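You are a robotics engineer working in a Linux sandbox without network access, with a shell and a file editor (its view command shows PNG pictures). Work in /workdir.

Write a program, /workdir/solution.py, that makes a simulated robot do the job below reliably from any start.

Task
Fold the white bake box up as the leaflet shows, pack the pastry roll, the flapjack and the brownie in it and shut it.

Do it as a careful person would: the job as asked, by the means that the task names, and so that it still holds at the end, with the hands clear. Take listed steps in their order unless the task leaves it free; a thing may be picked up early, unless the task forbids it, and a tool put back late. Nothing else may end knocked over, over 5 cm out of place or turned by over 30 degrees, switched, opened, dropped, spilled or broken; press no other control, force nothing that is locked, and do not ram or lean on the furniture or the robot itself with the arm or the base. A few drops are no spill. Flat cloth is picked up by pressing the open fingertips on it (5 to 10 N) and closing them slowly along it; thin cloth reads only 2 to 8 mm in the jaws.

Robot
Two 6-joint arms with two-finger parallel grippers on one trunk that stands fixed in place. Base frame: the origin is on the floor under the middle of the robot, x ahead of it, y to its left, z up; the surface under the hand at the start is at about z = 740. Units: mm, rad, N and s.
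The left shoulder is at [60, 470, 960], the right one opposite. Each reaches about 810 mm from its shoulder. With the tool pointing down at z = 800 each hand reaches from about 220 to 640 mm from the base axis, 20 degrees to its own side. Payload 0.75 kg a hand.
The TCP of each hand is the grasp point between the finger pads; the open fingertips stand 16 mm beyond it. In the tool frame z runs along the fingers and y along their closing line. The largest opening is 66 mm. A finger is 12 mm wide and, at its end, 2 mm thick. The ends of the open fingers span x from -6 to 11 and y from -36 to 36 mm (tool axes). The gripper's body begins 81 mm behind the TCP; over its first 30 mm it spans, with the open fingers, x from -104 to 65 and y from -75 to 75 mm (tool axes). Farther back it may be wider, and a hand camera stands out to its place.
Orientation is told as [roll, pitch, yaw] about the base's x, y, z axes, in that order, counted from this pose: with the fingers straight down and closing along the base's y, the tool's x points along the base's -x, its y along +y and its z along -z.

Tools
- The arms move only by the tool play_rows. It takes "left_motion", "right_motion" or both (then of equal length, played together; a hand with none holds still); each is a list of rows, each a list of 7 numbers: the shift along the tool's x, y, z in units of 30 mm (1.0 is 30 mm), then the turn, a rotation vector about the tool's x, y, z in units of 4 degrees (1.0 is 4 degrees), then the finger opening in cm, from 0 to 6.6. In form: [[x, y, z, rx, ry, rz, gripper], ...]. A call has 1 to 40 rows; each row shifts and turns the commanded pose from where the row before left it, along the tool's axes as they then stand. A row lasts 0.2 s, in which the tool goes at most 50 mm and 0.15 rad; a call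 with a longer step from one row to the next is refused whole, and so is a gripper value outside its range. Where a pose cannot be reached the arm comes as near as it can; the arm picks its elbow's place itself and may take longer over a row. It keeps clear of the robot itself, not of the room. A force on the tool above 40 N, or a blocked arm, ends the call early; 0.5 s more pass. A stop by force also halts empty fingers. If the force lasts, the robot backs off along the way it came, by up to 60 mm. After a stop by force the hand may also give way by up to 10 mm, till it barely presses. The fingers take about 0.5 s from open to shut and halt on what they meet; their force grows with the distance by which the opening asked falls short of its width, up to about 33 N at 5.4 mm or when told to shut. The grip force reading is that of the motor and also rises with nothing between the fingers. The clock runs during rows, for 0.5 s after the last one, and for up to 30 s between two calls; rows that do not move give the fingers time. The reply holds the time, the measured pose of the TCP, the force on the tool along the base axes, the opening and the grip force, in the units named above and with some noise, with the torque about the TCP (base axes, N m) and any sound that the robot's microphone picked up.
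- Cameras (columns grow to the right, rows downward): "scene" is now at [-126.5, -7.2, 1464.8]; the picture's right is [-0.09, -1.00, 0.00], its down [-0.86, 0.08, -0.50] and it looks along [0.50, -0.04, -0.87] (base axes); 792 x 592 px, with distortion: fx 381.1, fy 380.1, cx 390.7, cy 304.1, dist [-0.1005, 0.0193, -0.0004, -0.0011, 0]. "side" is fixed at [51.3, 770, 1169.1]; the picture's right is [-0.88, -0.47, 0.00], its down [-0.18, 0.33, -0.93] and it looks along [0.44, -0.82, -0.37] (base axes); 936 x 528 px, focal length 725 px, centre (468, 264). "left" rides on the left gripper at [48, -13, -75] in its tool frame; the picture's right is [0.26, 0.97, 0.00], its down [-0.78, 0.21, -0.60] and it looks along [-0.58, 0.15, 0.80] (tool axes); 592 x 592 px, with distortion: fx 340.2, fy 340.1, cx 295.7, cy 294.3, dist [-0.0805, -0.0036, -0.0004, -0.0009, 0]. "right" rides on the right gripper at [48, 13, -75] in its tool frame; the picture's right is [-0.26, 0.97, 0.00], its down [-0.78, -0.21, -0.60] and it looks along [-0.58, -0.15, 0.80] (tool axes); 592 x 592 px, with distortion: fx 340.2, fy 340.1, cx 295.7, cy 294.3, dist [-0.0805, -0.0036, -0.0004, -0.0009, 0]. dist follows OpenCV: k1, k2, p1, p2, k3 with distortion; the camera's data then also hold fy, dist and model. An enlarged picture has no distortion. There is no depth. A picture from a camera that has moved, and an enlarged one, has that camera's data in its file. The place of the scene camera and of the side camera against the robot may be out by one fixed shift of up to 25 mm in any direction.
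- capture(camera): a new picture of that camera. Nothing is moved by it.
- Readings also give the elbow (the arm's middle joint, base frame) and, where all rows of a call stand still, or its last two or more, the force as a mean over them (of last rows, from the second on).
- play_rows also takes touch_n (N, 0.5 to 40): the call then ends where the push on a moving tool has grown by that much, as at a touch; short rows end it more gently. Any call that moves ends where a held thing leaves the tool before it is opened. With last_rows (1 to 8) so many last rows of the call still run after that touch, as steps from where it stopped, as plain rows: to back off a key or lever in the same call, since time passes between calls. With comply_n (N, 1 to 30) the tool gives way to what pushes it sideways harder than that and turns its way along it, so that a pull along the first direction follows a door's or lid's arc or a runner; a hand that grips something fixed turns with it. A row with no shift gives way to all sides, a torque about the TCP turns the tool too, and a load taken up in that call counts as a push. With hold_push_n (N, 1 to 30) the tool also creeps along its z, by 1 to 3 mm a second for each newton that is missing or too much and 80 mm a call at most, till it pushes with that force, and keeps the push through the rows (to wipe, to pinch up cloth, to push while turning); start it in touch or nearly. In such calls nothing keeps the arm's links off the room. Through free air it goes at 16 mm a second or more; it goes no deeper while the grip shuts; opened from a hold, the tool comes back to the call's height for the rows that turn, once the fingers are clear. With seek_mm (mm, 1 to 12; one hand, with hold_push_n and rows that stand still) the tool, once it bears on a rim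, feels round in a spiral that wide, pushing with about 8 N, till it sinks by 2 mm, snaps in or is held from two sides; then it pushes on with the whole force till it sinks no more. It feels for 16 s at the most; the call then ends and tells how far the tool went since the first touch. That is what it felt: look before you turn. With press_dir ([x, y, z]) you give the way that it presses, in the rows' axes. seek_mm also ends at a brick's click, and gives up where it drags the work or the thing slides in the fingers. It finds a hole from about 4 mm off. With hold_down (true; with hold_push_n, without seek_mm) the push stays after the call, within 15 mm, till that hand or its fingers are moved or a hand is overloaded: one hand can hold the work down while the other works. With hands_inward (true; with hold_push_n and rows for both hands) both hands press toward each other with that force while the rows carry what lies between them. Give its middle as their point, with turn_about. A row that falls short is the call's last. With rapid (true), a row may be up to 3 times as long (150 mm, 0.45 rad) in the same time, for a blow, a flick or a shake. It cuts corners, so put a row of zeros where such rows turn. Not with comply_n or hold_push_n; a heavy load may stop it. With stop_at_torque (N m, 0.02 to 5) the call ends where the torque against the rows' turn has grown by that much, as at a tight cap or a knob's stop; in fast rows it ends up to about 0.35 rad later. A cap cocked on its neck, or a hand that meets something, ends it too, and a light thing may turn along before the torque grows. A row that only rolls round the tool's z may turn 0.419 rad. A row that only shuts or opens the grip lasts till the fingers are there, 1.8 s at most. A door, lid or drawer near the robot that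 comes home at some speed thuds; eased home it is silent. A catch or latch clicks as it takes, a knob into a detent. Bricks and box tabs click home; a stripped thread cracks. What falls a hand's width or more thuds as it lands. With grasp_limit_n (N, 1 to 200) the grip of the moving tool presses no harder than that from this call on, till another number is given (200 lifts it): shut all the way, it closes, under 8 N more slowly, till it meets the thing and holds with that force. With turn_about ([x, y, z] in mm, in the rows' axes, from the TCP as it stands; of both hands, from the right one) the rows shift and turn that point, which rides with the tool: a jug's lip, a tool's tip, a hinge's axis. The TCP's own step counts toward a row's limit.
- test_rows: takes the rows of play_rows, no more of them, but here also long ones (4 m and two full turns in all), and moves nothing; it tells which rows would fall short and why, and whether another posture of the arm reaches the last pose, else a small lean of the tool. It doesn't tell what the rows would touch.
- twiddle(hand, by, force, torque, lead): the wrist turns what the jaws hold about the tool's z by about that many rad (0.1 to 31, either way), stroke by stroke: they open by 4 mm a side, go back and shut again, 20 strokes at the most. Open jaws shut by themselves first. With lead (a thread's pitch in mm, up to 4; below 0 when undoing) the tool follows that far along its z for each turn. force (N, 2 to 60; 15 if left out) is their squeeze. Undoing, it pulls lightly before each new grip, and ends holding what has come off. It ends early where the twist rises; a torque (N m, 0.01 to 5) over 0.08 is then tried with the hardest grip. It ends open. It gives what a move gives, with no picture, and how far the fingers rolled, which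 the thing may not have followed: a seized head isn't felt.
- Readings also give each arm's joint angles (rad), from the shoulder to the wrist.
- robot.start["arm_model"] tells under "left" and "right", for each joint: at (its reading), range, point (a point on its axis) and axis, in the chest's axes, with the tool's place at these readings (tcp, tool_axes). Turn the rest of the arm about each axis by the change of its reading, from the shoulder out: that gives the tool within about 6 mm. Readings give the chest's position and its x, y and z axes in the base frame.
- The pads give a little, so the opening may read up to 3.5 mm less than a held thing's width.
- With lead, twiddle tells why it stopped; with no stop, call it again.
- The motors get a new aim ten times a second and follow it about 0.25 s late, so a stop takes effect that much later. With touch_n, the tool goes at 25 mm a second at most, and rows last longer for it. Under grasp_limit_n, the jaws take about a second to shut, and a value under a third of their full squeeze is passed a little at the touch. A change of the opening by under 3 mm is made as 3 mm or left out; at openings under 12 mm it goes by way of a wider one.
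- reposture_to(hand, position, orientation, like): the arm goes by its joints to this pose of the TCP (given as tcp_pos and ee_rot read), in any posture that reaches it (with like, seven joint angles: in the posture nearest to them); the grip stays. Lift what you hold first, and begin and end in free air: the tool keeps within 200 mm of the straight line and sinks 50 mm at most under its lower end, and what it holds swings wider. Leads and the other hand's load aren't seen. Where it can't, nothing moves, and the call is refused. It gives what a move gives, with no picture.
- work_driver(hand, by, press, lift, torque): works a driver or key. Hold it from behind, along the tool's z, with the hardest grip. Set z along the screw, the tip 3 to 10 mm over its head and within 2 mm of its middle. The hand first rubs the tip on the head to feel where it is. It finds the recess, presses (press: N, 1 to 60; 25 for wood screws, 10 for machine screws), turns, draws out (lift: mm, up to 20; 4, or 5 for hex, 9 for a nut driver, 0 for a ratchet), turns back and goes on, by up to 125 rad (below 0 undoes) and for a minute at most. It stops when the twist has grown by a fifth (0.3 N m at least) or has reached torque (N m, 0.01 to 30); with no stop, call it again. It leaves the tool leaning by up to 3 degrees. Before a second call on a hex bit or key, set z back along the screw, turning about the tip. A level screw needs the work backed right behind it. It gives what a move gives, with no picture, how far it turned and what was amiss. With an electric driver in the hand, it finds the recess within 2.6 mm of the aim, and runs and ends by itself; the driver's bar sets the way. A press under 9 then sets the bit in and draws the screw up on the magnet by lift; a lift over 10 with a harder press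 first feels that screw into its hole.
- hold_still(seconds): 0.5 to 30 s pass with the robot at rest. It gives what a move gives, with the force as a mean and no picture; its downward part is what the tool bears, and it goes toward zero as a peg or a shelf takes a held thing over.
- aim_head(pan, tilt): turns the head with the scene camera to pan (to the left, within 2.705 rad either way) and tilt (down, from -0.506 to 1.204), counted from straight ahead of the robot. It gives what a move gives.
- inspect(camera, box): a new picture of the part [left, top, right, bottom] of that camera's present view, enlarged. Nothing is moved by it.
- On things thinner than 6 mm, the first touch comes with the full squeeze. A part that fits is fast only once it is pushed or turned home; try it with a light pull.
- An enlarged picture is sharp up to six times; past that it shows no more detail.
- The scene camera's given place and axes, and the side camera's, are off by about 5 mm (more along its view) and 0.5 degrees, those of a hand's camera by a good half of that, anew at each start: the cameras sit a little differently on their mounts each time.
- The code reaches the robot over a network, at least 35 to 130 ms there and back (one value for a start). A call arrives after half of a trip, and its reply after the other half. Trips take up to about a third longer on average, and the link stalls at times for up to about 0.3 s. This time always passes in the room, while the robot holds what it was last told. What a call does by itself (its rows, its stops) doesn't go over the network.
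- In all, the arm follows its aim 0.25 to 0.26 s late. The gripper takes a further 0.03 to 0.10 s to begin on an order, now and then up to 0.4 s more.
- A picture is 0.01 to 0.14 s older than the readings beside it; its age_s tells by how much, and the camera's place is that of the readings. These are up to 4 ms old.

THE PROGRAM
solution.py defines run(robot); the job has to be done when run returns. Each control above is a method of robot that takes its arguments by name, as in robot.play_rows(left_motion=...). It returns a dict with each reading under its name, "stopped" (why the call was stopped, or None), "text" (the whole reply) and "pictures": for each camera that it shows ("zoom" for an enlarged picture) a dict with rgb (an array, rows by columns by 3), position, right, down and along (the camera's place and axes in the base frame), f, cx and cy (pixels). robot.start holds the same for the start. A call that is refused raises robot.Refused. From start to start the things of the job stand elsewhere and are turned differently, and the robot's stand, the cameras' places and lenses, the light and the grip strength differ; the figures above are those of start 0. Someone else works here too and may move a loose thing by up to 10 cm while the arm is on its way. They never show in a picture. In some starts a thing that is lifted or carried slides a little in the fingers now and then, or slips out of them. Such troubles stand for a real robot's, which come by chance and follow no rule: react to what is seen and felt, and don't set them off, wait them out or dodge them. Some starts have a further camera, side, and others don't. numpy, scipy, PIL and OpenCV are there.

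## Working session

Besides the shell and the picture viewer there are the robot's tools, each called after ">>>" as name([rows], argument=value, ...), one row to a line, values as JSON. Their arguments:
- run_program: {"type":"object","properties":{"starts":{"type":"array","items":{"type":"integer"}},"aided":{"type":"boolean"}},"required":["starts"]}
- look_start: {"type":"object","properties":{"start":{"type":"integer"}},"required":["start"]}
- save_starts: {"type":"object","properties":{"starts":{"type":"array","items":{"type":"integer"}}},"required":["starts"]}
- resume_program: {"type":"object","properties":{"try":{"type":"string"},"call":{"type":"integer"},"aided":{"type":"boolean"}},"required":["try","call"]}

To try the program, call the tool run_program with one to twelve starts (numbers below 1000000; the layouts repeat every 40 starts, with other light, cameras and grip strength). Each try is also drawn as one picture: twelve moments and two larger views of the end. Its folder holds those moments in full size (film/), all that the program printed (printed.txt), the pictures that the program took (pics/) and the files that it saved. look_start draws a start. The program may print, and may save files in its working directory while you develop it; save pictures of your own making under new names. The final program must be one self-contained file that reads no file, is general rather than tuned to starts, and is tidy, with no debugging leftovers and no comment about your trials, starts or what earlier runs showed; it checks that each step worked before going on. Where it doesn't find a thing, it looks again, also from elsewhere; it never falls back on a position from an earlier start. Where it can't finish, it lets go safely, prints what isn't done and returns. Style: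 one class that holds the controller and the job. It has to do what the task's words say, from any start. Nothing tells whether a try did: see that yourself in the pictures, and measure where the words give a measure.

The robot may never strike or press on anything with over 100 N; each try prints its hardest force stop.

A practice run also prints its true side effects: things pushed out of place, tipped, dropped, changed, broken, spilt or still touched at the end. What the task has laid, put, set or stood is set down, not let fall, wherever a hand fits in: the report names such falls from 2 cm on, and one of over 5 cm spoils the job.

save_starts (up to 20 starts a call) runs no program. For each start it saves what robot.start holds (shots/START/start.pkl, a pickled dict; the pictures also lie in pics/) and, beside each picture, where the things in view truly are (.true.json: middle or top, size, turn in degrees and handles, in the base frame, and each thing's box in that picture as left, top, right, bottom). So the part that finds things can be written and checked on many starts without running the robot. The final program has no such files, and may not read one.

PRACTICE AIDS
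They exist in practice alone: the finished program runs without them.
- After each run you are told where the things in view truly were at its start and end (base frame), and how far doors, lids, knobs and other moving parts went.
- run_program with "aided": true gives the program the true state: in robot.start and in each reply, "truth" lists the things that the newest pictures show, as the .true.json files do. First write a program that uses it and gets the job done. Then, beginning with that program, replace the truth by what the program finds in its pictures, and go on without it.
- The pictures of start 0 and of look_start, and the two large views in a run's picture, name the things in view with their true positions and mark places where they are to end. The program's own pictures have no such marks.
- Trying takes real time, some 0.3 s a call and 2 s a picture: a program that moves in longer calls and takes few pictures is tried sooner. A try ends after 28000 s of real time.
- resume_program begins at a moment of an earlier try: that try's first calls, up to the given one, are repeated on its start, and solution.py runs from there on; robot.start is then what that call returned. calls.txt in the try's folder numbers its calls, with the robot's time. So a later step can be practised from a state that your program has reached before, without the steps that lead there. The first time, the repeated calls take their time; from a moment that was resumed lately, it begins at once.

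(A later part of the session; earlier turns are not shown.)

```bash
cd /workdir; cat src/p2.py
```

```text
class BakeBoxJob:
    """The controller of both arms and the job. A step that fails raises RuntimeError."""

    def __init__(self, robot):
        self.robot, self.last = robot, robot.start
        self.troubles = (RuntimeError, robot.Refused)
        self.offset = {h: np.zeros(6) for h in HANDS}
        self.cam_error = {camera: np.zeros(6) for camera in (*HANDS, 'scene')}
        self.tints, self.scene = {}, None
        self.slide = {h: np.zeros(6) for h in HANDS}
        self.bias = {h: np.zeros((2, 6)) for h in HANDS}
        self.load = {h: ZERO for h in HANDS}
        self.grip = {h: 66. for h in HANDS}
        self.sent = {h: self.read_joints(h) for h in HANDS}
        self.goal = dict(self.sent)
        self.box = np.array(FOR_WALLS, float)
        self.angle = dict.fromkeys(HINGES, 0.)
        self.doubt = dict.fromkeys(HINGES, 0.)
        self.bakes = {}
        self.carrying = self.clicked = False

    # ------------------------------------------------------------ arms

    def call(self, name, **args):
        reply = getattr(self.robot, name)(**args)
        self.last = {**self.last, **reply}
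        self.clicked |= bool(re.search('heard.*click', reply.get('text', '')))
        return reply

    def wait(self, seconds):
        self.call('hold_still', seconds=seconds)

    def opening(self, hand):
        return self.last[hand + '_opening']

    def read_joints(self, hand):
        coarse = np.delete(np.array(self.last[hand + '_joint angles'], float), 2)
        tool = Rotation.from_euler('xyz', self.last[hand + '_ee_rot']).as_matrix() @ DOWN
        fine = ik(hand, np.array(self.last[hand + '_tcp_pos'], float), tool, coarse)
        return coarse if fine is None or np.abs(fine - coarse).max() > 0.006 else (fine + coarse) / 2

    def tip_pose(self, hand, q):
        """The true middle of the fingertips and the tool's axes at these joint readings."""
        p, tool = fk(hand, q + self.offset[hand])
        return p + tool @ TIP, tool

    def aim(self, hand):
        return self.tip_pose(hand, self.goal[hand])[0]

    def lag(self, hand):
        """How far the fingertips are from where they should be."""
        return self.tip_pose(hand, self.read_joints(hand))[0] - self.aim(hand)

    def solve(self, hand, tip, tool, near=None):
        """The joint readings for a pose, with the tool leant off the wrist's singular line; None out of reach."""
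        for _ in range(25):
            q = ik(hand, tip - tool @ TIP, tool, None if near is None else near + self.offset[hand])
            if q is None:
                return None
            q = q - self.offset[hand]
            if abs(q[4]) > 0.15:
                break
            tool = rotmat(np.copysign(0.01, q[4]) * chain(hand, q + self.offset[hand])[3][4]) @ tool
        return q if (q > Q_MIN + 0.01).all() and (q < Q_MAX - 0.01).all() else None

    def drive(self, hand, q, load):
        """The joint command under which the soft arm comes to q, against its friction and pushing with the load."""
        g, slide = gravity(hand, q), self.slide[hand]
        sag = np.array([0, 3.0, 4.0, 15, 0, 0]) * g
        friction = np.array([3.5, 17 + 0.7 * abs(g[1]), 10, 3.5, 4.5, 4.5])
        learnt = (self.bias[hand][0] * (1 - slide) + self.bias[hand][1] * (1 + slide)) / 2
        p, tool, points, axes = chain(hand, q)
        push = np.cross(axes, p + tool @ TIP - points) @ load / 1000 / STIFFNESS
        return np.clip(q + (slide * friction - sag) / 1000 + learnt + push, Q_MIN, Q_MAX)

    def rows(self, hand, q, grip, load):
        """The rows that take the commanded pose on to these joint angles, opening and push."""
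        self.slide[hand] = np.clip(self.slide[hand] + (q - self.goal[hand]) / 0.002, -1, 1)
        command = self.drive(hand, q, load)
        (p0, t0), (p1, t1) = fk(hand, self.sent[hand]), fk(hand, command)
        twist = rotvec(t0.T @ t1)
        count = int(max(np.linalg.norm(p1 - p0) / 48, np.linalg.norm(twist) / 0.145)) + 1
        self.goal[hand], self.sent[hand], self.grip[hand], self.load[hand] = q, command, grip, load
        return [[*map(float, (t0 @ rotmat(twist * k / count)).T @ (p1 - p0) / count / 30),
                 *map(float, np.degrees(twist) / count / 4), float(np.clip(grip / 10, 0, 6.6))] for k in range(count)]

    def play(self, hand, steps, **options):
        """Plays steps (joint angles, opening, push), going on where a call ends early for a harmless reason."""
        shortfalls = 0
        while steps:
            rows, owners = [], []
            for index, step in enumerate(steps):
                rows += self.rows(hand, *step)
                owners += [index] * (len(rows) - len(owners))
                if len(rows) > 34:
                    break
            reply, done = self.call('play_rows', **{hand + '_motion': rows}, **options), owners[-1] + 1
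            stopped, short = reply['stopped'], re.search(r'out of reach.*?row (\d+)', reply['text'])
            if stopped or short:
                self.resync(hand)
            if short:
                done, shortfalls = owners[min(int(short.group(1)), len(owners)) - 1] + 1, shortfalls + 1
                if shortfalls > 5:
                    raise RuntimeError(f'the {hand} arm cannot follow')
            if stopped:
                other = HANDS[hand == LEFT]
                kept = self.goal[other], self.grip[other], self.load[other]
                self.resync(other)
                if self.carrying or 'left the tool' not in stopped:
                    raise RuntimeError(stopped)
                self.call('play_rows', **{other + '_motion': self.rows(other, *kept)})
                row = re.search(r'row (\d+)', stopped)
                done = owners[min(int(row.group(1)), len(owners)) - 1] + 1 if row else done
                self.call('play_rows', **{hand + '_motion': self.rows(hand, *steps[done - 1])})
            steps = steps[done:]

    def resync(self, hand):
        """Makes the commanded pose the measured one, so that it is known again."""
        q = self.read_joints(hand)
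        p, tool = fk(hand, q)
        try:
            self.call('reposture_to', hand=hand, position=p.tolist(),
                      orientation=Rotation.from_matrix(tool @ DOWN).as_euler('xyz').tolist())
        except self.robot.Refused:
            pass
        self.sent[hand], self.goal[hand] = q, np.clip(self.read_joints(hand), Q_MIN + 0.02, Q_MAX - 0.02)
        self.slide[hand], self.load[hand] = np.zeros(6), ZERO

    def move(self, hand, *points, speed=100, spin=0.45, **options):
        """Goes straight through points (tip, tool, opening, push); what is None or left out stays as it is."""
        q, steps = self.goal[hand], []
        old = (*self.tip_pose(hand, q), self.grip[hand], self.load[hand])
        for point in points:
            new = [last if x is None else x for x, last in zip((*point, None, None, None, None), old)]
            twist = rotvec(new[1] @ old[1].T)
            count = int(np.ceil(max(np.linalg.norm(new[0] - old[0]) / speed, np.linalg.norm(twist) / spin,
                                    np.linalg.norm(new[3] - old[3]) / 15, 0.1) / 0.2))
            for u in np.arange(1, count + 1) / count:
                tip, _, grip, load = (a + u * (b - a) for a, b in zip(old, new))
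                q = self.solve(hand, tip, rotmat(u * twist) @ old[1], q)
                if q is None:
                    raise RuntimeError(f'the {hand} hand cannot reach {np.round(new[0])}')
                steps.append((q, grip, load))
            old = new
        self.play(hand, steps, **options)

    def swing(self, hand, tip, tool, grip=None):
        """Goes by the joints through free air, with no part of the hand sinking under the lower end of the way."""
        start, end = self.goal[hand], self.solve(hand, tip, tool)
        if end is None:
            raise RuntimeError(f'the {hand} hand cannot reach {np.round(tip)}')

        def lowest(q):
            p, axes = self.tip_pose(hand, q)
            return p[2] + (HAND_CORNERS @ axes[2]).min()

        change, floor, steps = np.abs(end - start), min(lowest(start), lowest(end)), []
        count = int(max(change @ [700, 650, 500, 200, 220, 0] / 26, change.sum() / 0.1, 1)) + 1
        for q in np.linspace(start, end, count + 1)[1:]:
            q = q - EY[[0, 1, 0, 0, 0, 0]] * max(floor - lowest(q), 0) / 400
            steps.append((q, self.grip[hand] if grip is None else grip, ZERO))
        self.play(hand, steps)

    def settle(self, hand):
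        """In free air: takes out what friction and sag have left between the aim and the readings."""
        for _ in range(3):
            error, slide = self.goal[hand] - self.read_joints(hand), self.slide[hand]
            wrong = np.flatnonzero(np.abs(error) * [550, 500, 350, 200, 220, 60] > 1.2)
            if not len(wrong):
                return
            for j in wrong:
                if abs(slide[j]) > 0.9:
                    way = int(slide[j] > 0)
                    self.bias[hand][way, j] = np.clip(self.bias[hand][way, j] + 0.5 * error[j], -0.012, 0.012)
                slide[j] = np.sign(error[j])
            self.move(hand, (), ())

    def push(self, hand, force):
        self.move(hand, (None, None, None, -force * EZ))

    def squeeze(self, hand, opening, force=200):
        self.move(hand, (None, None, opening), (), grasp_limit_n=force)

    def rise(self, hand, height):
        """Stops pushing and takes the fingertips up to this height over the table, drawing in where it must."""
        tip, tool = self.tip_pose(hand, self.goal[hand])
        if tip[2] < TABLE + height - 1 or self.load[hand].any():
            tip[2] = max(tip[2], TABLE + height)
            while np.linalg.norm(tip - 216 * tool[:, 2] - SHOULDER[hand]) > 602:
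                tip = tip + 3 * unit(SHOULDER[hand] - tip)
            self.move(hand, (None, None, None, ZERO), (tip,), speed=120)

    def travel(self, hand, pose, height):
        """Goes, no lower than this height, to stand over a pose (tip, tool, opening)."""
        self.rise(hand, height)
        self.swing(hand, np.r_[pose[0][:2], max(TABLE + height, pose[0][2] + 15)], *pose[1:3])

    def descend(self, hand, pose):
        """Goes level to stand over a pose, then straight down to it."""
        self.move(hand, (np.r_[pose[0][:2], self.aim(hand)[2]], *pose[1:]), pose, speed=70)

    def land(self, hand, pose, force, **options):
        """Comes down on a surface from above and presses on it."""
        tip, tool, grip = pose
        self.descend(hand, (tip + 8 * EZ, tool, grip))
        self.settle(hand)
        self.move(hand, (tip,), (None, None, None, -force * EZ), speed=20, **options)

    def park(self, hand):
        if np.linalg.norm(self.aim(hand) - REST[hand]) > 40:
            self.rise(hand, min(self.box_height() + 25, 230 if hand == RIGHT else 110))
            self.swing(hand, REST[hand], DOWN, 66)
            self.resync(hand)

    def withdraw(self):
        """Lets go of whatever is held, a bake only once it is low, and takes both hands out of the way."""
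        carrying, self.carrying = self.carrying, False
        for hand in HANDS:
            self.resync(hand)
            if hand == LEFT and carrying and self.opening(hand) > 15:
                low = np.r_[self.aim(hand)[:2], min(self.aim(hand)[2], TABLE + 14)]
                try:
                    self.move(hand, (low,), speed=25, touch_n=8)
                except self.troubles:
                    pass
            self.squeeze(hand, min(66, self.opening(hand) + (10 if hand == LEFT and self.bakes else 28)))
        try:
            self.park(RIGHT)
        except self.troubles:
            pass
        self.park(LEFT)
        self.park(RIGHT)

    def best_flip(self, poses):
        """Which way round (0 or 180) the right hand goes through poses(flip) with the least roll of its wrist."""
        def roll(flip):
            q, most = None, 0
            for tip, tool, *_ in poses(flip):
                q = self.solve(RIGHT, tip, tool, q)
                if q is None:
                    break
                most = max(most, abs(q[5]))
            return most + 10 * (q is None)
        return min((0, 180), key=roll)

    def reach(self, pose, rolls):
        """The last of these rolls up to which the right hand follows pose(roll) smoothly."""
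        q, best = self.goal[RIGHT], rolls[0]
        for roll in rolls:
            new = self.solve(RIGHT, *pose(roll)[:2], q)
            if new is None or new[1] > 1.05 or (roll > rolls[0] and np.abs(new - q).max() > 0.25):
                break
            best, q = roll, new
        return best

    # ------------------------------------------------------------ the box's frame

    def state(self, angles=()):
        return np.r_[self.box, list({**self.angle, **dict(angles)}.values())]

    def world(self, point):
        return placed(point, self.box)

    def local(self, point):
        return (point - self.world(ZERO)) @ rz(self.box[2])

    def spot(self, panel, point, angles=()):
        """Where a point of the flat blank (z from the card's middle, inward) lies in the box's frame."""
        spins, shifts = frames(self.state(angles))
        return self.local(spins[INDEX[panel]] @ point + shifts[INDEX[panel]])

    def box_height(self):
        return np.vstack(panel_corners(self.state()))[:, 2].max() - TABLE

    def pose(self, point, spin, lean=0, way=0, opening=None):
        return self.world(point), rz(self.box[2]) @ tilted(spin, lean, way), opening

    def leaning(self, hand, point, lean, opening=0):
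        """A pose at a point of the box with the wrist leant towards the shoulder, for reach."""
        tip = self.world(point)
        way = bearing(SHOULDER[hand] - tip)
        return tip, tilted(way + 180, lean, way), opening

    def stand(self, foot, way, roll, width, flip, opening=None):
        """A pose with one fingertip at the foot and the other that far off towards 'way', raised by the roll."""
        across = rz(way) @ [cos(roll), 0, sin(roll)]
        return self.pose(foot + across * width / 2, way - 90 + flip, roll, way + 180,
                         width if opening is None else opening)

    def expect(self, name, angle, doubt):
        self.angle[name], self.doubt[name] = angle, doubt

    # ------------------------------------------------------------ seeing

    def view(self, camera, around=None, size=None):
        """A picture and its camera's true pose; of the scene camera also enlarged, around a point."""
        if around is None:
            pic = dict(self.call('capture', camera=camera)['pictures'][camera])
            self.scene = pic if camera == 'scene' else self.scene
        else:
            eye, axes = self.cam_pose(self.scene)
            middle, shape = project(self.scene, around, eye, axes), np.array(self.scene['rgb'].shape[1::-1])
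            half = size * self.scene['f'] / np.linalg.norm(around - eye) * shape / shape[0]
            corner = np.clip(middle - half, 0, shape - 2 * half)
            box = np.r_[corner, corner + 2 * half].astype(int).tolist()
            pic = dict(self.call('inspect', camera=camera, box=box)['pictures']['zoom'])
        pic['camera'] = camera
        if camera in HANDS:
            (eye, axes), (at, turned) = told_pose(pic), mount(camera)
            tool, read = rotmat(rotvec(axes @ turned.T)), self.read_joints(camera)
            q = ik(camera, eye - tool @ at, tool, read)
            pic['q'] = q if q is not None and np.abs(q - read).max() < 0.02 else read
            pic['opening'] = self.opening(camera)
        return prepare(pic), self.cam_pose(pic)

    def cam_pose(self, pic):
        camera = pic['camera']
        error = self.cam_error[camera]
        if camera == 'scene':
            eye, axes = told_pose(pic)
            return eye + error[:3], rotmat(error[3:]) @ axes
        (p, tool), (at, turned) = fk(camera, pic['q'] + self.offset[camera]), mount(camera, error)
        return p + tool @ at, tool @ turned

    def box_view(self):
        corners = np.vstack(panel_corners(self.state()))
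        middle = (corners.min(0) + corners.max(0)) / 2
        return self.view('scene', middle, np.linalg.norm(corners - middle, axis=1).max() + 35)

    def fit(self, views, state, slack):
        """The state that suits the views, the views with their cameras eased to it, and the share of edges seen."""
        state, views = fit_box(views, state, np.r_[slack, slack, slack / 2.3, list(self.doubt.values())])
        marks = edge_marks(views[0], state)
        return state, views, (marks > 0.5).sum() / max(len(marks), 70)

    def locate(self, view, yaws):
        """Searches the whole table for the box."""
        fits = [self.fit([view], np.r_[place, self.state()[3:]], 8)
                for place in search_box(view, self.state(), yaws)[:3]]
        return max(fits, key=lambda fit: fit[2], default=(self.state(), [view], 0))

    def look(self, *hinges, hand=None):
        """Measures the box, searching widely for the angles of these hinges. False if it isn't made out."""
        views = [self.box_view()]
        state, _, share = self.fit(views, self.state(), 10)
        if share < 0.7:
            other, _, other_share = self.locate(views[0], self.box[2] + np.arange(-40, 41, 4))
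            state, share = (other, other_share) if other_share > share else (state, share)
        if share < 0.5:
            return False
        if hand:
            views.append(self.view(hand))
        state, views, _ = self.fit(views, state, 3)
        for name in hinges:
            k, group = 2 + INDEX[name], {name}
            for other in HINGES:
                group |= {other} if PANELS[other][0] in group else set()

            def merit(angle):
                tried = np.r_[state[:k], angle, state[k + 1:]]
                seen = sum((edge_marks(view, tried, group) - 0.4).sum() for view in views)
                return seen - 0.5 * ((angle - self.angle[name]) / max(self.doubt[name], 8)) ** 2

            state[k] = max(np.arange(0, 111, 2.), key=merit)
        self.doubt.update(dict.fromkeys(hinges, 3.))
        state = self.fit(views, state, 2)[0] if hinges else state
        self.box, self.angle = np.r_[state[:2], wrap(state[2])], dict(zip(HINGES, state[3:]))
        return True

    def survey(self, *hinges):
        """Measures the box with both hands out of the way, searching the whole scene if need be."""
        for hand in HANDS:
            self.park(hand)
        for _ in range(3):
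            if self.look(*hinges):
                return
            self.box = self.locate(self.view('scene'), np.arange(0, 360, 5))[0][:3]
        raise RuntimeError('the box is not to be made out')

    def choose(self, guesses):
        """Takes on the guess at some hinges' angles that best suits a picture of the box."""
        for hand in HANDS:
            self.park(hand)
        view = self.box_view()
        self.doubt.update(dict.fromkeys(guesses[0], 3.))
        fits = [self.fit([view], self.state(guess), 8) for guess in guesses]
        state = max(fits, key=lambda fit: (edge_marks(fit[1][0], fit[0]) - 0.5).sum())[0]
        self.angle.update({name: state[2 + INDEX[name]] for name in guesses[0]})

    def hover(self, pose, *hinges, height=80):
        """Brings the right hand over pose() and measures the box from there."""
        for _ in range(3):
            before = pose()[0]
            self.travel(RIGHT, pose(), height)
            if not self.look(*hinges, hand=RIGHT):
                self.park(RIGHT)
                if not self.look(*hinges):
                    raise RuntimeError('the box is not to be made out')
            if np.linalg.norm(pose()[0] - before) < 30:
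                return
        raise RuntimeError('the box keeps moving')

    def colour_view(self, camera, *zoom):
        """A view with each pixel's tint against the card's, and with where no black arm or finger hides it."""
        pic, cam = self.view(camera, *zoom)
        card, wood = self.tints[camera]
        rgb = cv2.GaussianBlur(pic['smooth'], (0, 0), 1)
        pic['tints'] = ((tints(rgb) - card) * WOOD.sum() / (wood - card).sum()).astype(np.float32)
        black = (rgb[..., 0] < 0.28 * np.percentile(rgb[..., 0], 95)) & (pic['tints'][..., 0] < 0.2)
        pic['unhidden'] = 1 - (black & (pic['clear'] < 0.5)).astype(np.float32)
        return pic, cam

    def find_bakes(self, wanted):
        self.park(LEFT)
        for zoom in ((np.array([450, 90, TABLE]), 400), (np.array([430, -100, TABLE]), 450), ()):
            self.bakes = search_bakes(self.colour_view('scene', *zoom))
            if wanted in self.bakes:
                return
        raise RuntimeError(f'the {wanted} is not to be seen')

    def find_blank(self):
        for hand in HANDS:
            self.resync(hand)
            self.park(hand)
        for pan, tilt in ((-0.1, 0.9), (-0.4, 0.9), (0.25, 0.9), (-0.1, 0.7)):
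            self.call('aim_head', pan=pan, tilt=tilt)
            self.box = self.locate(self.view('scene'), np.arange(0, 360, 5))[0][:3]
            view = self.box_view()
            self.box = self.fit([view], self.state(), 8)[0][:3]
            match = match_outline(*view, self.state())
            if match:
                self.box[2] = wrap(self.box[2])
                return self.adjust([match], {})
        raise RuntimeError('the flat box is not to be seen')

    def calibrate(self, *hands):
        """Finds the arms' joint offsets and the cameras' true mounts from views of the flat blank."""
        for _ in range(3):
            start, matches, fingers = self.box.copy(), [match_outline(*self.box_view(), self.state())], {}
            for hand in hands:
                middle, pics = self.world((0, -60, 0)), []
                for x, y, z, *turn in VIEWS[hand]:
                    tip, tool = middle + (x, y, z), tilted(*turn)
                    if self.solve(hand, tip, tool) is not None:
                        self.swing(hand, tip, tool, 66)
                        self.settle(hand)
                        view = self.view(hand)
                        pics.append(view[0])
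                        matches.append(match_outline(*view, self.state()))
                fingers[hand] = match_fingers(hand, pics) if pics else None
                self.park(hand)
            self.survey()
            matches = [m for m in matches if m]
            cameras = [m['pic']['camera'] for m in matches]
            unmoved = self.misplaced(start) < 6
            if unmoved and 'scene' in cameras and all(cameras.count(hand) >= 3 for hand in hands):
                self.adjust(matches, fingers)
                for camera in set(cameras):
                    self.tints[camera] = np.median([m['tints'] for m in matches if m['pic']['camera'] == camera], 0)
                return
        raise RuntimeError('the cameras do not make out the flat box')

    def adjust(self, matches, fingers):
        """Takes on the joint offsets, camera mounts and place of the blank that explain all matches together."""
        spread = np.r_[[0.015, 0.015, 0.015, 0.05, 0.03, 0.05] * 2, ([3.] * 3 + [0.004] * 3) * 2,
                       [15.] * 3, [0.01] * 3, 100, 100, 60]
        prior = np.r_[np.zeros(30), self.box]
        start = np.concatenate([*self.offset.values(), *self.cam_error.values(), self.box])

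        def misfit(match, places, cam):
            return ((project(match['pic'], places, *cam) - match['found']) * match['normal']).sum(1)

        def residuals(y):
            *parts, self.box = np.split(y * spread + prior, range(6, 31, 6))
            self.offset, self.cam_error = dict(zip(HANDS, parts)), dict(zip(self.cam_error, parts[2:]))
            return np.concatenate([misfit(m, self.world(m['points']), self.cam_pose(m['pic'])) / 2 for m in matches]
                                  + [misfit(m, m['points'], mount(hand, self.cam_error[hand]))
                                     for hand, m in fingers.items()] + [y])

        residuals(least_squares(residuals, (start - prior) / spread, loss='soft_l1', f_scale=1.5, max_nfev=30).x)
```

```bash
cd /workdir; sed -n 1,200p src/p1.py; cat dev/dry.py | head -120; cat dev/graspmap.py
```

```text
"""Folds the bake box as the leaflet shows, packs the three bakes in it and shuts it.

Lengths are in mm, forces in N and the angles of hinges and hands in degrees. The box's own frame has its origin
on the table under the middle of the base, +y towards the front wall and +x towards the left side wall. Card springs
back to about 0.58 of the angle it was held at, so each crease is bent well past the angle it is to keep.
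"""
import itertools
import re

import cv2
import numpy as np
from scipy.optimize import least_squares, minimize
from scipy.spatial.transform import Rotation

LEFT, RIGHT = HANDS = ('left', 'right')
SIDE = {LEFT: -1, RIGHT: 1}
SHOULDER = {LEFT: np.array([60., 470, 960]), RIGHT: np.array([60., -470, 960])}
REST = {LEFT: np.array([320., 500, 950]), RIGHT: np.array([300., -560, 950])}
UPPER, CRANK, FORE, HAND = np.hypot(300, 60), np.arctan2(60, 300), 300., 200.
Q_MIN = np.array([-3.05, -1.81, 0.26, -3.05, -1.83, -3.05])
Q_MAX = np.array([3.05, 1.22, 3.10, 3.05, 2.19, 3.05])
STIFFNESS = np.array([200., 130, 160, 60, 100, 40])
DOWN = np.diag([-1., 1, -1])
FLANGE = np.array([[0, 0, 1.], [0, 1, 0], [-1, 0, 0]])
TIP = np.array([3.8, 0, 16.3])
HAND_CORNERS = np.array([(x, y, -97) for x, y in ((-108, 0), (61, 0), (0, 75), (0, -75))] + [(0, 0, 0), (0, 0, -216)])
EX, EY, EZ = np.eye(3)
ZERO = np.zeros(3)
TABLE, CARD, KEPT_SHARE = 740., 3., 0.58

# Places (x, y, yaw) of the box at which the arms reach what they need, clear of the tray and the leaflet.
FOR_WALLS = (390, -235, 0)
FOR_LOCKING = (368, -122, 0)
FOR_NEAR_WING = (388, -150, 0)
FOR_FAR_WING = (382, -135, -8)
FOR_FLAP = (372, -135, -8)
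FOR_PACKING = (360, -135, 20)

# Views for the hands' calibration: fingertips from the middle of the blank, then spin, lean and way of the lean.
VIEWS = {
    RIGHT: [(-60, 20, 190, 0, 0, 0), (-70, 20, 130, 0, 30, -110), (-30, 0, 140, 90, 25, -150),
            (-40, 90, 120, 45, 35, 160), (-20, 60, 150, -60, 30, -150), (-60, 80, 100, 20, 20, -60)],
    LEFT: [(20, 310, 160, -130, 45, 50), (50, 210, 150, -130, 35, 100), (-110, 330, 190, -150, 45, 140),
           (-60, 270, 90, 40, 45, 100), (10, 200, 90, 30, 40, 80), (-110, 140, 130, 20, 45, 150)],
}

# Name: length, width, height, squareness, colour (log red/green and red/blue against the card's), place in the box.
BAKES = {
    'pastry roll': (100, 40, 28, 4, (0.24, 0.75), (-40, -5, 0)),
    'flapjack': (85, 38, 22, 14, (0.28, 0.93), (40, -5, 0)),
    'brownie': (52, 48, 24, 14, (0.37, 0.61), (2, -13, 0)),
}
WOOD = np.array([0.18, 0.47])


def mirrored(half):
    return half + [(-x, y) for x, y in half[::-1]]


def blank_panels():
    """Name: parent, a point of the hinge, the way from the hinge to the free end, outline; all lying flat."""
    panels = {
        'base': (None, (0, 0), (0, 1), mirrored([(91.5, 74), (91.5, -74)])),
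        'front': ('base', (0, 74), (0, 1), mirrored([(92.4, 125.2), (92.4, 74)])),
        'top': ('front', (0, 125.2), (0, 1), mirrored([(88.6, 131.9), (88.6, 125.2)])),
        'inner': ('top', (0, 131.9), (0, 1), mirrored([(85.5, 180), (88.4, 131.9)])),
        'back': ('base', (0, -74), (0, -1), mirrored([(91.4, -74), (91.4, -125)])),
        'lid': ('back', (0, -125), (0, -1), mirrored([(87, -125), (87, -263.2)])),
        'flap': ('lid', (0, -263.2), (0, -1), mirrored([(82, -263.2), (70.5, -305.5)])),
    }
    for s, side in ((1, 'left'), (-1, 'right')):
        for name, parent, at, way, shape in (
                ('side', 'base', (91.5, 0), (1, 0), [(91.5, 72), (142, 72), (142, -72), (91.5, -72)]),
                ('front ear', side + ' side', (118, 70.7), (0, 1),
                 [(94.6, 70.7), (94.6, 129.5), (130.5, 129.5), (140, 110.5), (140, 70.7)]),
                ('back ear', side + ' side', (118, -70.7), (0, -1),
                 [(140, -70.7), (140, -110.5), (130.5, -129.5), (94.6, -129.5), (94.6, -70.7)]),
                ('wing', 'lid', (86.8, -210), (1, 0),
                 [(86.8, -132), (97, -134), (110, -146), (122, -163), (129.5, -179), (129.5, -239.5), (86.8, -255)])):
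            panels[f'{side} {name}'] = (parent, (s * at[0], at[1]), (s * way[0], way[1]),
                                        [(s * x, y) for x, y in shape][::s])
    return panels


PANELS = blank_panels()
HINGES = list(PANELS)[1:]
SIDES = ('right side', 'left side')
INDEX = {name: i for i, name in enumerate(PANELS)}


# ---------------------------------------------------------------- geometry and kinematics

def sin(degrees):
    return np.sin(np.radians(degrees))


def cos(degrees):
    return np.cos(np.radians(degrees))


def bearing(v):
    return np.degrees(np.arctan2(v[1], v[0]))


def wrap(degrees, period=360):
    return (degrees + period / 2) % period - period / 2


def rx(degrees):
    c, s = cos(degrees), sin(degrees)
    return np.array([[1, 0, 0], [0, c, -s], [0, s, c]])


def ry(degrees):
    c, s = cos(degrees), sin(degrees)
    return np.array([[c, 0, s], [0, 1, 0], [-s, 0, c]])


def rz(degrees):
    c, s = cos(degrees), sin(degrees)
    return np.array([[c, -s, 0], [s, c, 0], [0, 0, 1]])


def rotvec(m):
    return Rotation.from_matrix(m).as_rotvec()


def rotmat(v):
    return Rotation.from_rotvec(v).as_matrix()


def unit(v):
    v = np.asarray(v, float)
    return v / (np.linalg.norm(v, axis=-1, keepdims=True) + 1e-12)


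def tilted(spin, lean=0, way=0):
    """Tool axes: fingers down and turned by spin, then the wrist leant over towards the bearing 'way'."""
    return rz(way) @ ry(lean) @ rz(spin - way) @ DOWN


def chain(hand, q):
    """The TCP, the tool's axes, and a point and the axis of each joint."""
    s, base, a = SIDE[hand], SHOULDER[hand], np.degrees(q)
    heading = rz(s * a[0])
    elbow = base + heading @ ry(a[1] + np.degrees(CRANK))[:, 2] * UPPER
    fore = heading @ ry(a[1] + a[2] - 90)
    wrist = elbow + fore[:, 0] * FORE
    rolled = fore @ rx(s * a[3])
    bent = rolled @ ry(a[4])
    tool = bent @ rx(s * a[5]) @ FLANGE
    points = np.array([base, base, elbow, wrist, wrist, wrist])
    axes = np.array([s * EZ, heading[:, 1], heading[:, 1], s * fore[:, 0], rolled[:, 1], s * bent[:, 0]])
    return wrist + tool[:, 2] * HAND, tool, points, axes


def fk(hand, q):
    return chain(hand, q)[:2]


def ik(hand, p, tool, near=None):
    s = SIDE[hand]
    w = p - tool[:, 2] * HAND - SHOULDER[hand]
    heading, r, d = np.arctan2(w[1], w[0]), np.hypot(w[0], w[1]), np.linalg.norm(w)
    if not 60 < d < UPPER + FORE - 0.3:
        return None
    a = np.arctan2(r, w[2]) - np.arccos((UPPER ** 2 + d * d - FORE ** 2) / (2 * UPPER * d))
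    f = np.arctan2(UPPER * np.cos(a) - w[2], r - UPPER * np.sin(a))
    m = (rz(np.degrees(heading)) @ ry(np.degrees(f))).T @ tool @ FLANGE.T
    q = np.array([s * heading, a - CRANK, f - a + CRANK + np.pi / 2, s * np.arctan2(m[1, 0], -m[2, 0]),
                  np.arccos(np.clip(m[0, 0], -1, 1)), s * np.arctan2(m[0, 1], m[0, 2])])
    flipped = q * [1, 1, 1, 1, -1, 1] + [0, 0, 0, np.pi, 0, np.pi]
    if near is None:
        return q if abs(q[3]) < 2.4 else wrap(flipped, 2 * np.pi)
    return min((near + wrap(x - near, 2 * np.pi) for x in (q, flipped)), key=lambda x: np.abs(x - near).sum())


def gravity(hand, q):
    _, tool, points, axes = chain(hand, q)
    base, elbow, wrist = points[0], points[2], points[3]
    torque = np.zeros(6)
    for mass, centre, last in ((0.8, base + 0.6 * (elbow - base), 2), (0.9, elbow + 0.6 * (wrist - elbow), 3),
                               (0.65, wrist + tool @ [-10, 0, 85], 6)):
        arm = (centre - points[:last]) / 1000
        torque[:last] += 9.81 * mass * (axes[:last, 1] * arm[:, 0] - axes[:last, 0] * arm[:, 1])
    return torque


def frames(state):
    """For a state (x, y, yaw, hinge angles): rotation and shift of each panel's middle plane from the flat blank."""
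    spins, shifts = [rz(state[2])], [np.array([state[0], state[1], TABLE + CARD / 2])]
    for name, angle in zip(HINGES, state[3:]):
        parent, at, way, _ = PANELS[name]
        at, k = np.array([*at, 0.]), INDEX[parent]
        fold = rx(angle * way[1]) if way[1] else ry(-angle * way[0])
        spins.append(spins[k] @ fold)
        shifts.append(shifts[k] + spins[k] @ (at - fold @ at))
    return np.array(spins), np.array(shifts)


"""Runs every step without a robot, to catch slips of the pen and poses out of reach."""
import sys,traceback; sys.path.insert(0,'/workdir/dev')
from final import *
import final
class Dry(BakeBoxJob):
    def __init__(s,box):
        s.offset={h:np.zeros(6) for h in HANDS}
        q={h:s.solve(h,REST[h],DOWN) for h in HANDS}; s.q=q
        class R: start={'right_finger_force':5,'left_finger_force':5,'time':0}; Refused=KeyError
        super().__init__(R); s.box=np.array(box,float); s.troubles=(RuntimeError,); s.n=0; s.inbox=set()
        s.bakes={'pastry roll':np.array([545.,222,-106]),'flapjack':np.array([474.,248,-115]),'brownie':np.array([401.,275,-102])}
    def read_joints(s,h): return s.goal[h] if hasattr(s,'goal') else s.q[h]
    def call(s,name,**a): s.n+=1; return dict(stopped=None,text='')
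    def opening(s,h): return 38 if s.carrying or sys._getframe(1).f_code.co_name=='put' else max(s.grip[h],3)
    def look(s,*a,**k): return True
    def choose(s,g): s.angle.update(g[0])
    def find_blank(s): pass
    def calibrate(s,*h): pass
    def colour_view(s,*a): return None
    def find_bakes(s,n): pass
    def put(s,n): super().put(n); s.bakes[n]=np.array([*s.world(BAKES[n][5])[:2],s.box[2]-90])
    def bear_down(s,*a): r=super().bear_down(*a); s.clicked=True; return r
    def press_lid(s): super().press_lid()
final.fit_bake=lambda v,n,p,s:(p,2,0)
final.print=lambda t: None if t.startswith('done') else print(t)
for box in ((388,-37,4),(444,-196,-156)):
    j=Dry(box); j.work(); print('dry',box,j.n,'calls')
import sys,glob,json; sys.path.insert(0,'/workdir/dev')
from final import *
class J(BakeBoxJob):
    def __init__(s): s.offset={h:np.zeros(6) for h in HANDS}; s.bakes={}
j=J()
def best(n,p):
    j.bakes[n]=np.array(p,float)
    try: pose,turn,tilt=j.grasp(n)[:3]
    except RuntimeError: return 'out'
    tool=pose((*p[:2],p[2]+turn),tilt)[1]
    return f'lean {pose.__defaults__[1]} tilt {tilt} skew {wrap(turn,90):.0f}'
print(best('flapjack',(655,141,-101)),'|',best('flapjack',(640,141,-112)))
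for f in sorted(glob.glob('shots/*/pics/*scene*.true.json'),key=lambda f:int(f.split('/')[1])):
    k=int(f.split('/')[1])
    if k>=40: continue
    T=json.load(open(f)); T=T if isinstance(T,list) else T['things']
    T={t['name']:t for t in T}
    out=[]
    for n in BAKES:
        if n in T:
            p=(*T[n]['centre'][:2],T[n]['yaw']); b=best(n,p)
            if not b.endswith('tilt 0 skew 0'): out.append(f'{n[:2]} {np.round(p)} d{np.hypot(p[0]-60,p[1]-470):.0f} {b}')
    if out: print(k,out)
```

```bash
cd /workdir; ls runs/090_start105 | head -60; cat runs/090_start105/printed.txt | tail -30; cat lg; cat dev/wrap.py; python dev/graspmap.py
```

```text
calls.txt
colour1004.pkl
colour1011.pkl
colour1016.pkl
colour1018.pkl
colour806.pkl
colour814.pkl
colour835.pkl
colour836.pkl
colour844.pkl
colour862.pkl
colour870.pkl
colour888.pkl
colour896.pkl
colour914.pkl
colour919.pkl
colour937.pkl
colour945.pkl
colour963.pkl
colour969.pkl
colour987.pkl
colour991.pkl
film
film.png
log.txt
look100.pkl
look1003.pkl
look1017.pkl
look104.pkl
look115.pkl
look119.pkl
look136.pkl
look153.pkl
look166.pkl
look170.pkl
look179.pkl
look248.pkl
look252.pkl
look269.pkl
look286.pkl
look300.pkl
look316.pkl
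look329.pkl
look334.pkl
look343.pkl
look355.pkl
look364.pkl
look367.pkl
look376.pkl
look392.pkl
look401.pkl
look405.pkl
look414.pkl
look422.pkl
look43.pkl
look441.pkl
look445.pkl
look47.pkl
look470.pkl
look474.pkl
[851] trying again, as stopped in row 4 (left hand): the held thing left the tool; the commanded pose is now the measured one
[877] trying again, as stopped in row 4 (left hand): the held thing left the tool; the commanded pose is now the measured one
[903] trying again, as stopped in row 4 (left hand): the held thing left the tool; the commanded pose is now the measured one
[926] trying again, as stopped in row 4 (left hand): the held thing left the tool; the commanded pose is now the measured one
[952] trying again, as stopped in row 4 (left hand): the held thing left the tool; the commanded pose is now the measured one
[976] trying again, as stopped in row 4 (left hand): the held thing left the tool; the commanded pose is now the measured one
[1018] stopped, as 8 tries did not do it; not done: pack the flapjack, pack the brownie, shut the lid
ended at step 16 call 1022 time 2199.9
#!/bin/sh
# lg RUN [from] [to] [v]: log lines between calls; v also shows moves
f=$(ls -d /workdir/runs/$1 /workdir/runs/$1_* 2>/dev/null | tail -1)/log.txt
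awk -v a=${2:-0} -v b=${3:-99999} -v v=${4:-q} '{n=substr($1,2)+0; if(n>=a&&n<=b&&(v=="v"||index($0,"    ~")==0)) print}' $f | sed 's/   */ /g' | if [ "$4" = v ]; then sed 's/ box [-0-9,]* err [-0-9,.]*//'; else cat; fi
"""Development wrapper: logs estimates against the truth, saves marks to resume from."""
import sys, pickle, time, traceback, os
sys.path.insert(0,'/workdir/dev')
from final import *
import final
np.set_printoptions(precision=0,suppress=True,linewidth=200)
TRUE={'front':'front wall','top':'wall top','inner':'inner wall','back':'back wall','lid':'lid','flap':'lid flap','left wing':'left lid wing','right wing':'right lid wing'}
ABBR={n:''.join(w[0] for w in n.split()).upper() if ' ' in n else n[:2] for n in HINGES}
def fmt(v): return ','.join(f'{x:.0f}' for x in v)
class Lab(BakeBoxJob):
    first=0; until=99; cheat=0
    def __init__(self,robot):
        super().__init__(robot); self.calls=0; self.known={}; self.shown={}; self.step=0; self.file=open('log.txt','w'); self.looks=[]; self.depth=[]; self.pending=[]
    def note(self,s): print(f'[{self.calls}] {s}',file=self.file,flush=True)
    def call(self,name,**a):
        self.calls+=1
        try: r=super().call(name,**a)
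        except self.robot.Refused as e: self.note(f'REFUSED {name} {str(e)[:200]}'); raise
        if 'truth' in r: self.known={t['name']:t for t in r['truth']}
        for l in r.get('text','').split('\n'):
            if re.search('heard|short|reach',l): self.note('  <> '+l[:200])
        h='left' if 'left_motion' in a or a.get('hand')=='left' else 'right'
        if name in('play_rows','reposture_to'):
            with open('trace.txt','a') as f: print(self.calls,name[:4],h[0],len(a.get(h+'_motion',())),'q',np.round(self.read_joints(h),3).tolist(),'sent-q',np.round((self.sent[h]-self.read_joints(h))*1000).astype(int).tolist(),'F',fmt(self.last[h+'_contact_force']),'T',self.last[h+'_wrist_torque'],file=f)
        if r.get('stopped'): self.note('  STOP '+str(r['stopped'])[:200])
        return r
    def tang(self,n):
        t=self.known.get('white bake box '+TRUE.get(n,n)); return np.nan if t is None else t['now']
    def true_box(self):
        T={t['name']:t for t in self.last.get('truth',[])}
        if 'white bake box' not in T: return None
        b=T['white bake box']; A=[(0,0)]; B=[b['centre'][:2]]
        for k,v in {'right side':(-91.5,0),'left side':(91.5,0),'front wall':(0,74),'back wall':(0,-74)}.items():
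            if 'white bake box '+k in T: A.append(v); B.append(T['white bake box '+k]['pivot'][:2])
        A=np.array(A,float);B=np.array(B,float); a=A-A.mean(0); bb=B-B.mean(0)
        yaw=np.degrees(np.arctan2((a[:,0]*bb[:,1]-a[:,1]*bb[:,0]).sum(),(a*bb).sum())) if len(A)>1 else b['yaw']-180
        return np.array([*(B.mean(0)-rz(yaw)[:2,:2]@A.mean(0)),yaw+wrap(b['yaw']-yaw,180)/2])
    def say(self,tag,*hands,every=False):
        s=tag+':'; b=self.true_box()
        if b is not None:
            d=self.box-b; s+=f" box {fmt(b)} err {d[0]:.0f},{d[1]:.0f},{wrap(d[2]):.1f}"+(f" TILT{self.known['white bake box']['tilt']}" if self.known['white bake box']['tilt'] else '')
        else: s+=f' est {fmt(self.box)}'
        for n in HINGES:
            t,e,k=self.tang(n),self.angle[n],(n if hands else n+'*')
            if np.isnan(t):
                if not hands and abs(e-self.shown.get(k,0))>1.5: s+=f' {ABBR[n]}({e:.0f})'; self.shown[k]=e
            elif abs(t-self.shown.get(k,0))>1.5 or (not hands and abs(t-e)>4) or (every and abs(t)>1):
                s+=f" {ABBR[n]}{t:.0f}"+(f"({e:.0f})" if not hands and abs(t-e)>1.5 else ''); self.shown[n]=self.shown[k]=t
        for h in hands:
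            s+=f" | {h[0]} {fmt(self.local(self.aim(h)))} lag {fmt(self.lag(h)@rz(self.box[2]))} w{self.opening(h):.0f} g{self.last[h+'_finger_force']:.0f}"
        self.note(s)
    def play(self,hand,steps,**o):
        try: super().play(hand,steps,**o)
        finally:
            f=sys._getframe(1); names=[]
            while f and len(names)<4: names.append(f.f_code.co_name); f=f.f_back
            if 'settle' not in names: self.say('    ~'+'<'.join([n for n in names if n not in('move','inner','play','logged','act','<lambda>','insist','lock_front')][:2]),hand)
    fine=()
    def move(self,hand,*points,**o):
        if len(points)>2 and sys._getframe(1).f_code.co_name in self.fine:
            for p in points: super().move(hand,p,**o)
        else: super().move(hand,*points,**o)
    def view(self,camera,*a):
        v=super().view(camera,*a)
        self.pending.append(({k:x for k,x in v[0].items() if k not in('white','clear','smooth','rgb')},v[1],cv2.imencode('.png',v[0]['rgb'])[1])); self.pending=self.pending[-3:]
        return v
    def fit(self,views,state,slack):
        r=super().fit(views,state,slack); self.shares=getattr(self,'shares',[])+[r[2]]; return r
    def look(self,*hinges,hand=None):
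        self.pending=[]; self.shares=[]; before=self.state(); doubt=dict(self.doubt)
        ok=super().look(*hinges,hand=hand)
        self.say(f"  look{'' if ok else ' FAILED'} {' '.join(ABBR[h] for h in hinges)} {(hand or '')[:1]} {'/'.join(f'{s:.2f}'[1:] if s<.995 else '1' for s in self.shares)}")
        b=self.true_box()
        pickle.dump(dict(views=self.pending,before=before,doubt=doubt,hinges=hinges,hand=hand,after=self.state(),ok=ok,true=np.r_[self.box if b is None else b,[self.tang(n) for n in HINGES]]),open(f'look{self.calls}.pkl','wb'))
        if self.cheat and b is not None:
            wrong=[n for n in HINGES if abs(self.tang(n)-self.angle[n])>self.cheat]
            for n in wrong: self.expect(n,self.tang(n),2.)
            e=self.box-b-getattr(self,'gauge',np.array([-8,2.5,-0.2])); e[2]=wrap(e[2])
            if not ok or np.abs(e*[1,1,2]).max()>self.cheat: self.box=self.box-e; wrong.append('base')
            if wrong: self.note('  CHEAT '+' '.join(ABBR.get(n,n) for n in wrong))
            return True
        return ok
    def colour_view(self,camera,*zoom):
        v=super().colour_view(camera,*zoom)
        pickle.dump(dict(view=self.pending[-1],tints=self.tints[camera],truth={n:self.known.get(n) for n in BAKES},state=self.state(),bakes=self.bakes),open(f'colour{self.calls}.pkl','wb'))
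        return v
    def find_bakes(self,wanted):
        try: super().find_bakes(wanted)
        finally:
            s='  bakes'
            for n,p in self.bakes.items():
                s+=f' {n[:2]} {fmt(self.local(placed(ZERO,p))[:2])},{wrap(p[2]-self.box[2]-90,180):.0f}'; t=self.known.get(n)
                if t: s+=f" (err {fmt(p[:2]-t['centre'][:2])},{wrap(p[2]-t['yaw'],90 if n=='brownie' else 180):.0f}"+(f" tilt {t['tilt']}" if t['tilt']>3 else '')+')'
            self.note(s); b=self.true_box()
            if b is not None:
                T={t['name']:t for t in self.last.get('truth',[])}
                self.note('  truly '+' '.join(f"{n[:2]} {fmt((np.array(T[n]['centre'][:2])-b[:2])@rz(b[2])[:2,:2])},{wrap(T[n]['yaw']-b[2]-90,180):.0f}" for n in BAKES if n in T))
    def adjust(self,matches,fingers):
        super().adjust(matches,fingers)
        self.note('  calib '+' '.join(f"{m['pic']['camera'][0]}{len(m['points'])}" for m in matches)+' fingers '+str([len(f['points']) for f in fingers.values()]))
        for h in fingers: self.note(f"   {h} off {np.round(np.degrees(self.offset[h]),1).tolist()} cam {np.round(self.cam_error[h][:3],1).tolist()}")
        if self.true_box() is not None: self.gauge=self.box-self.true_box(); self.gauge[2]=wrap(self.gauge[2])
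        self.say(f"   scene {fmt(self.cam_error['scene'][:3])}")
    def mark(self):
        d={k:v for k,v in self.__dict__.items() if k not in('robot','file','troubles','pending','first','until','cheat','fine')}
        d['last']={k:v for k,v in self.last.items() if k!='pictures'}
        d['scene']=self.scene and {k:v for k,v in self.scene.items() if k not in('white','clear','smooth','tints','unhidden')}
        if d['scene']: d['scene']['rgb']=np.zeros(self.scene['rgb'].shape[:2]+(0,),np.uint8)
        pickle.dump(d,open(f'mark{self.calls}.pkl','wb'))
    def restore(self,run,call):
        import glob
        self.__dict__.update(pickle.load(open(glob.glob(f'/workdir/runs/{run}*/mark{call}.pkl')[0],'rb'))); self.first=self.step
        if self.__dict__.pop('fresh',0):
            self.last=self.robot.start
            for h in HANDS: self.resync(h)
    def insist(self,done,act,tries=4,measure=None):
        def logged():
            self.mark(); self.note(f'* try ({getattr(act,"__qualname__","").replace("BakeBoxJob.","").split(".")[0]})')
            try: act()
            except self.troubles as e: self.note(f'TROUBLE {e}'); raise
        return super().insist(done,logged,tries,measure)
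    def steps(self):
        def logged(k,name,f):
            def g():
                self.step=k; self.mark(); self.note(f"=== {k} {name} t={self.last['time']:.0f}"); f(); self.say('= end',every=True); self.step=k+1; self.mark()
            return name,g
        return [logged(k,*s) for k,s in enumerate(super().steps()) if self.first<=k<=self.until]
def go(robot,resume=None,until=99,cls=Lab,cheat=0,fine=()):
    j=cls(robot)
    if isinstance(resume,list):
        import glob
        def miss(r):
            m=pickle.load(open(glob.glob(f'/workdir/runs/{r[0]}*/mark{r[1]}.pkl')[0],'rb'))['last']
            return abs(m['time']-robot.start['time'])+np.abs(np.array(m['right_tcp_pos'])-robot.start['right_tcp_pos']).sum()
        resume=min(resume,key=miss)
    if resume: j.restore(*resume)
    j.until=until; j.cheat=cheat; j.fine=fine
    final.print=lambda s:None if s.startswith('done') else print(f'[{j.calls}]',s)
    try: j.work()
    except Exception: traceback.print_exc(file=sys.stdout)
    print('ended at step',j.step,'call',j.calls,'time',j.last['time'])
lean 30 tilt 24 skew 0 | lean 30 tilt 24 skew 10
5 ['br [294. 160. -67.] d388 lean 30 tilt -6 skew 0']
25 ['pa [ 656.  132. -103.] d685 lean 30 tilt 24 skew 10', 'fl [ 584.  154. -112.] d612 lean 30 tilt 12 skew 0']
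```

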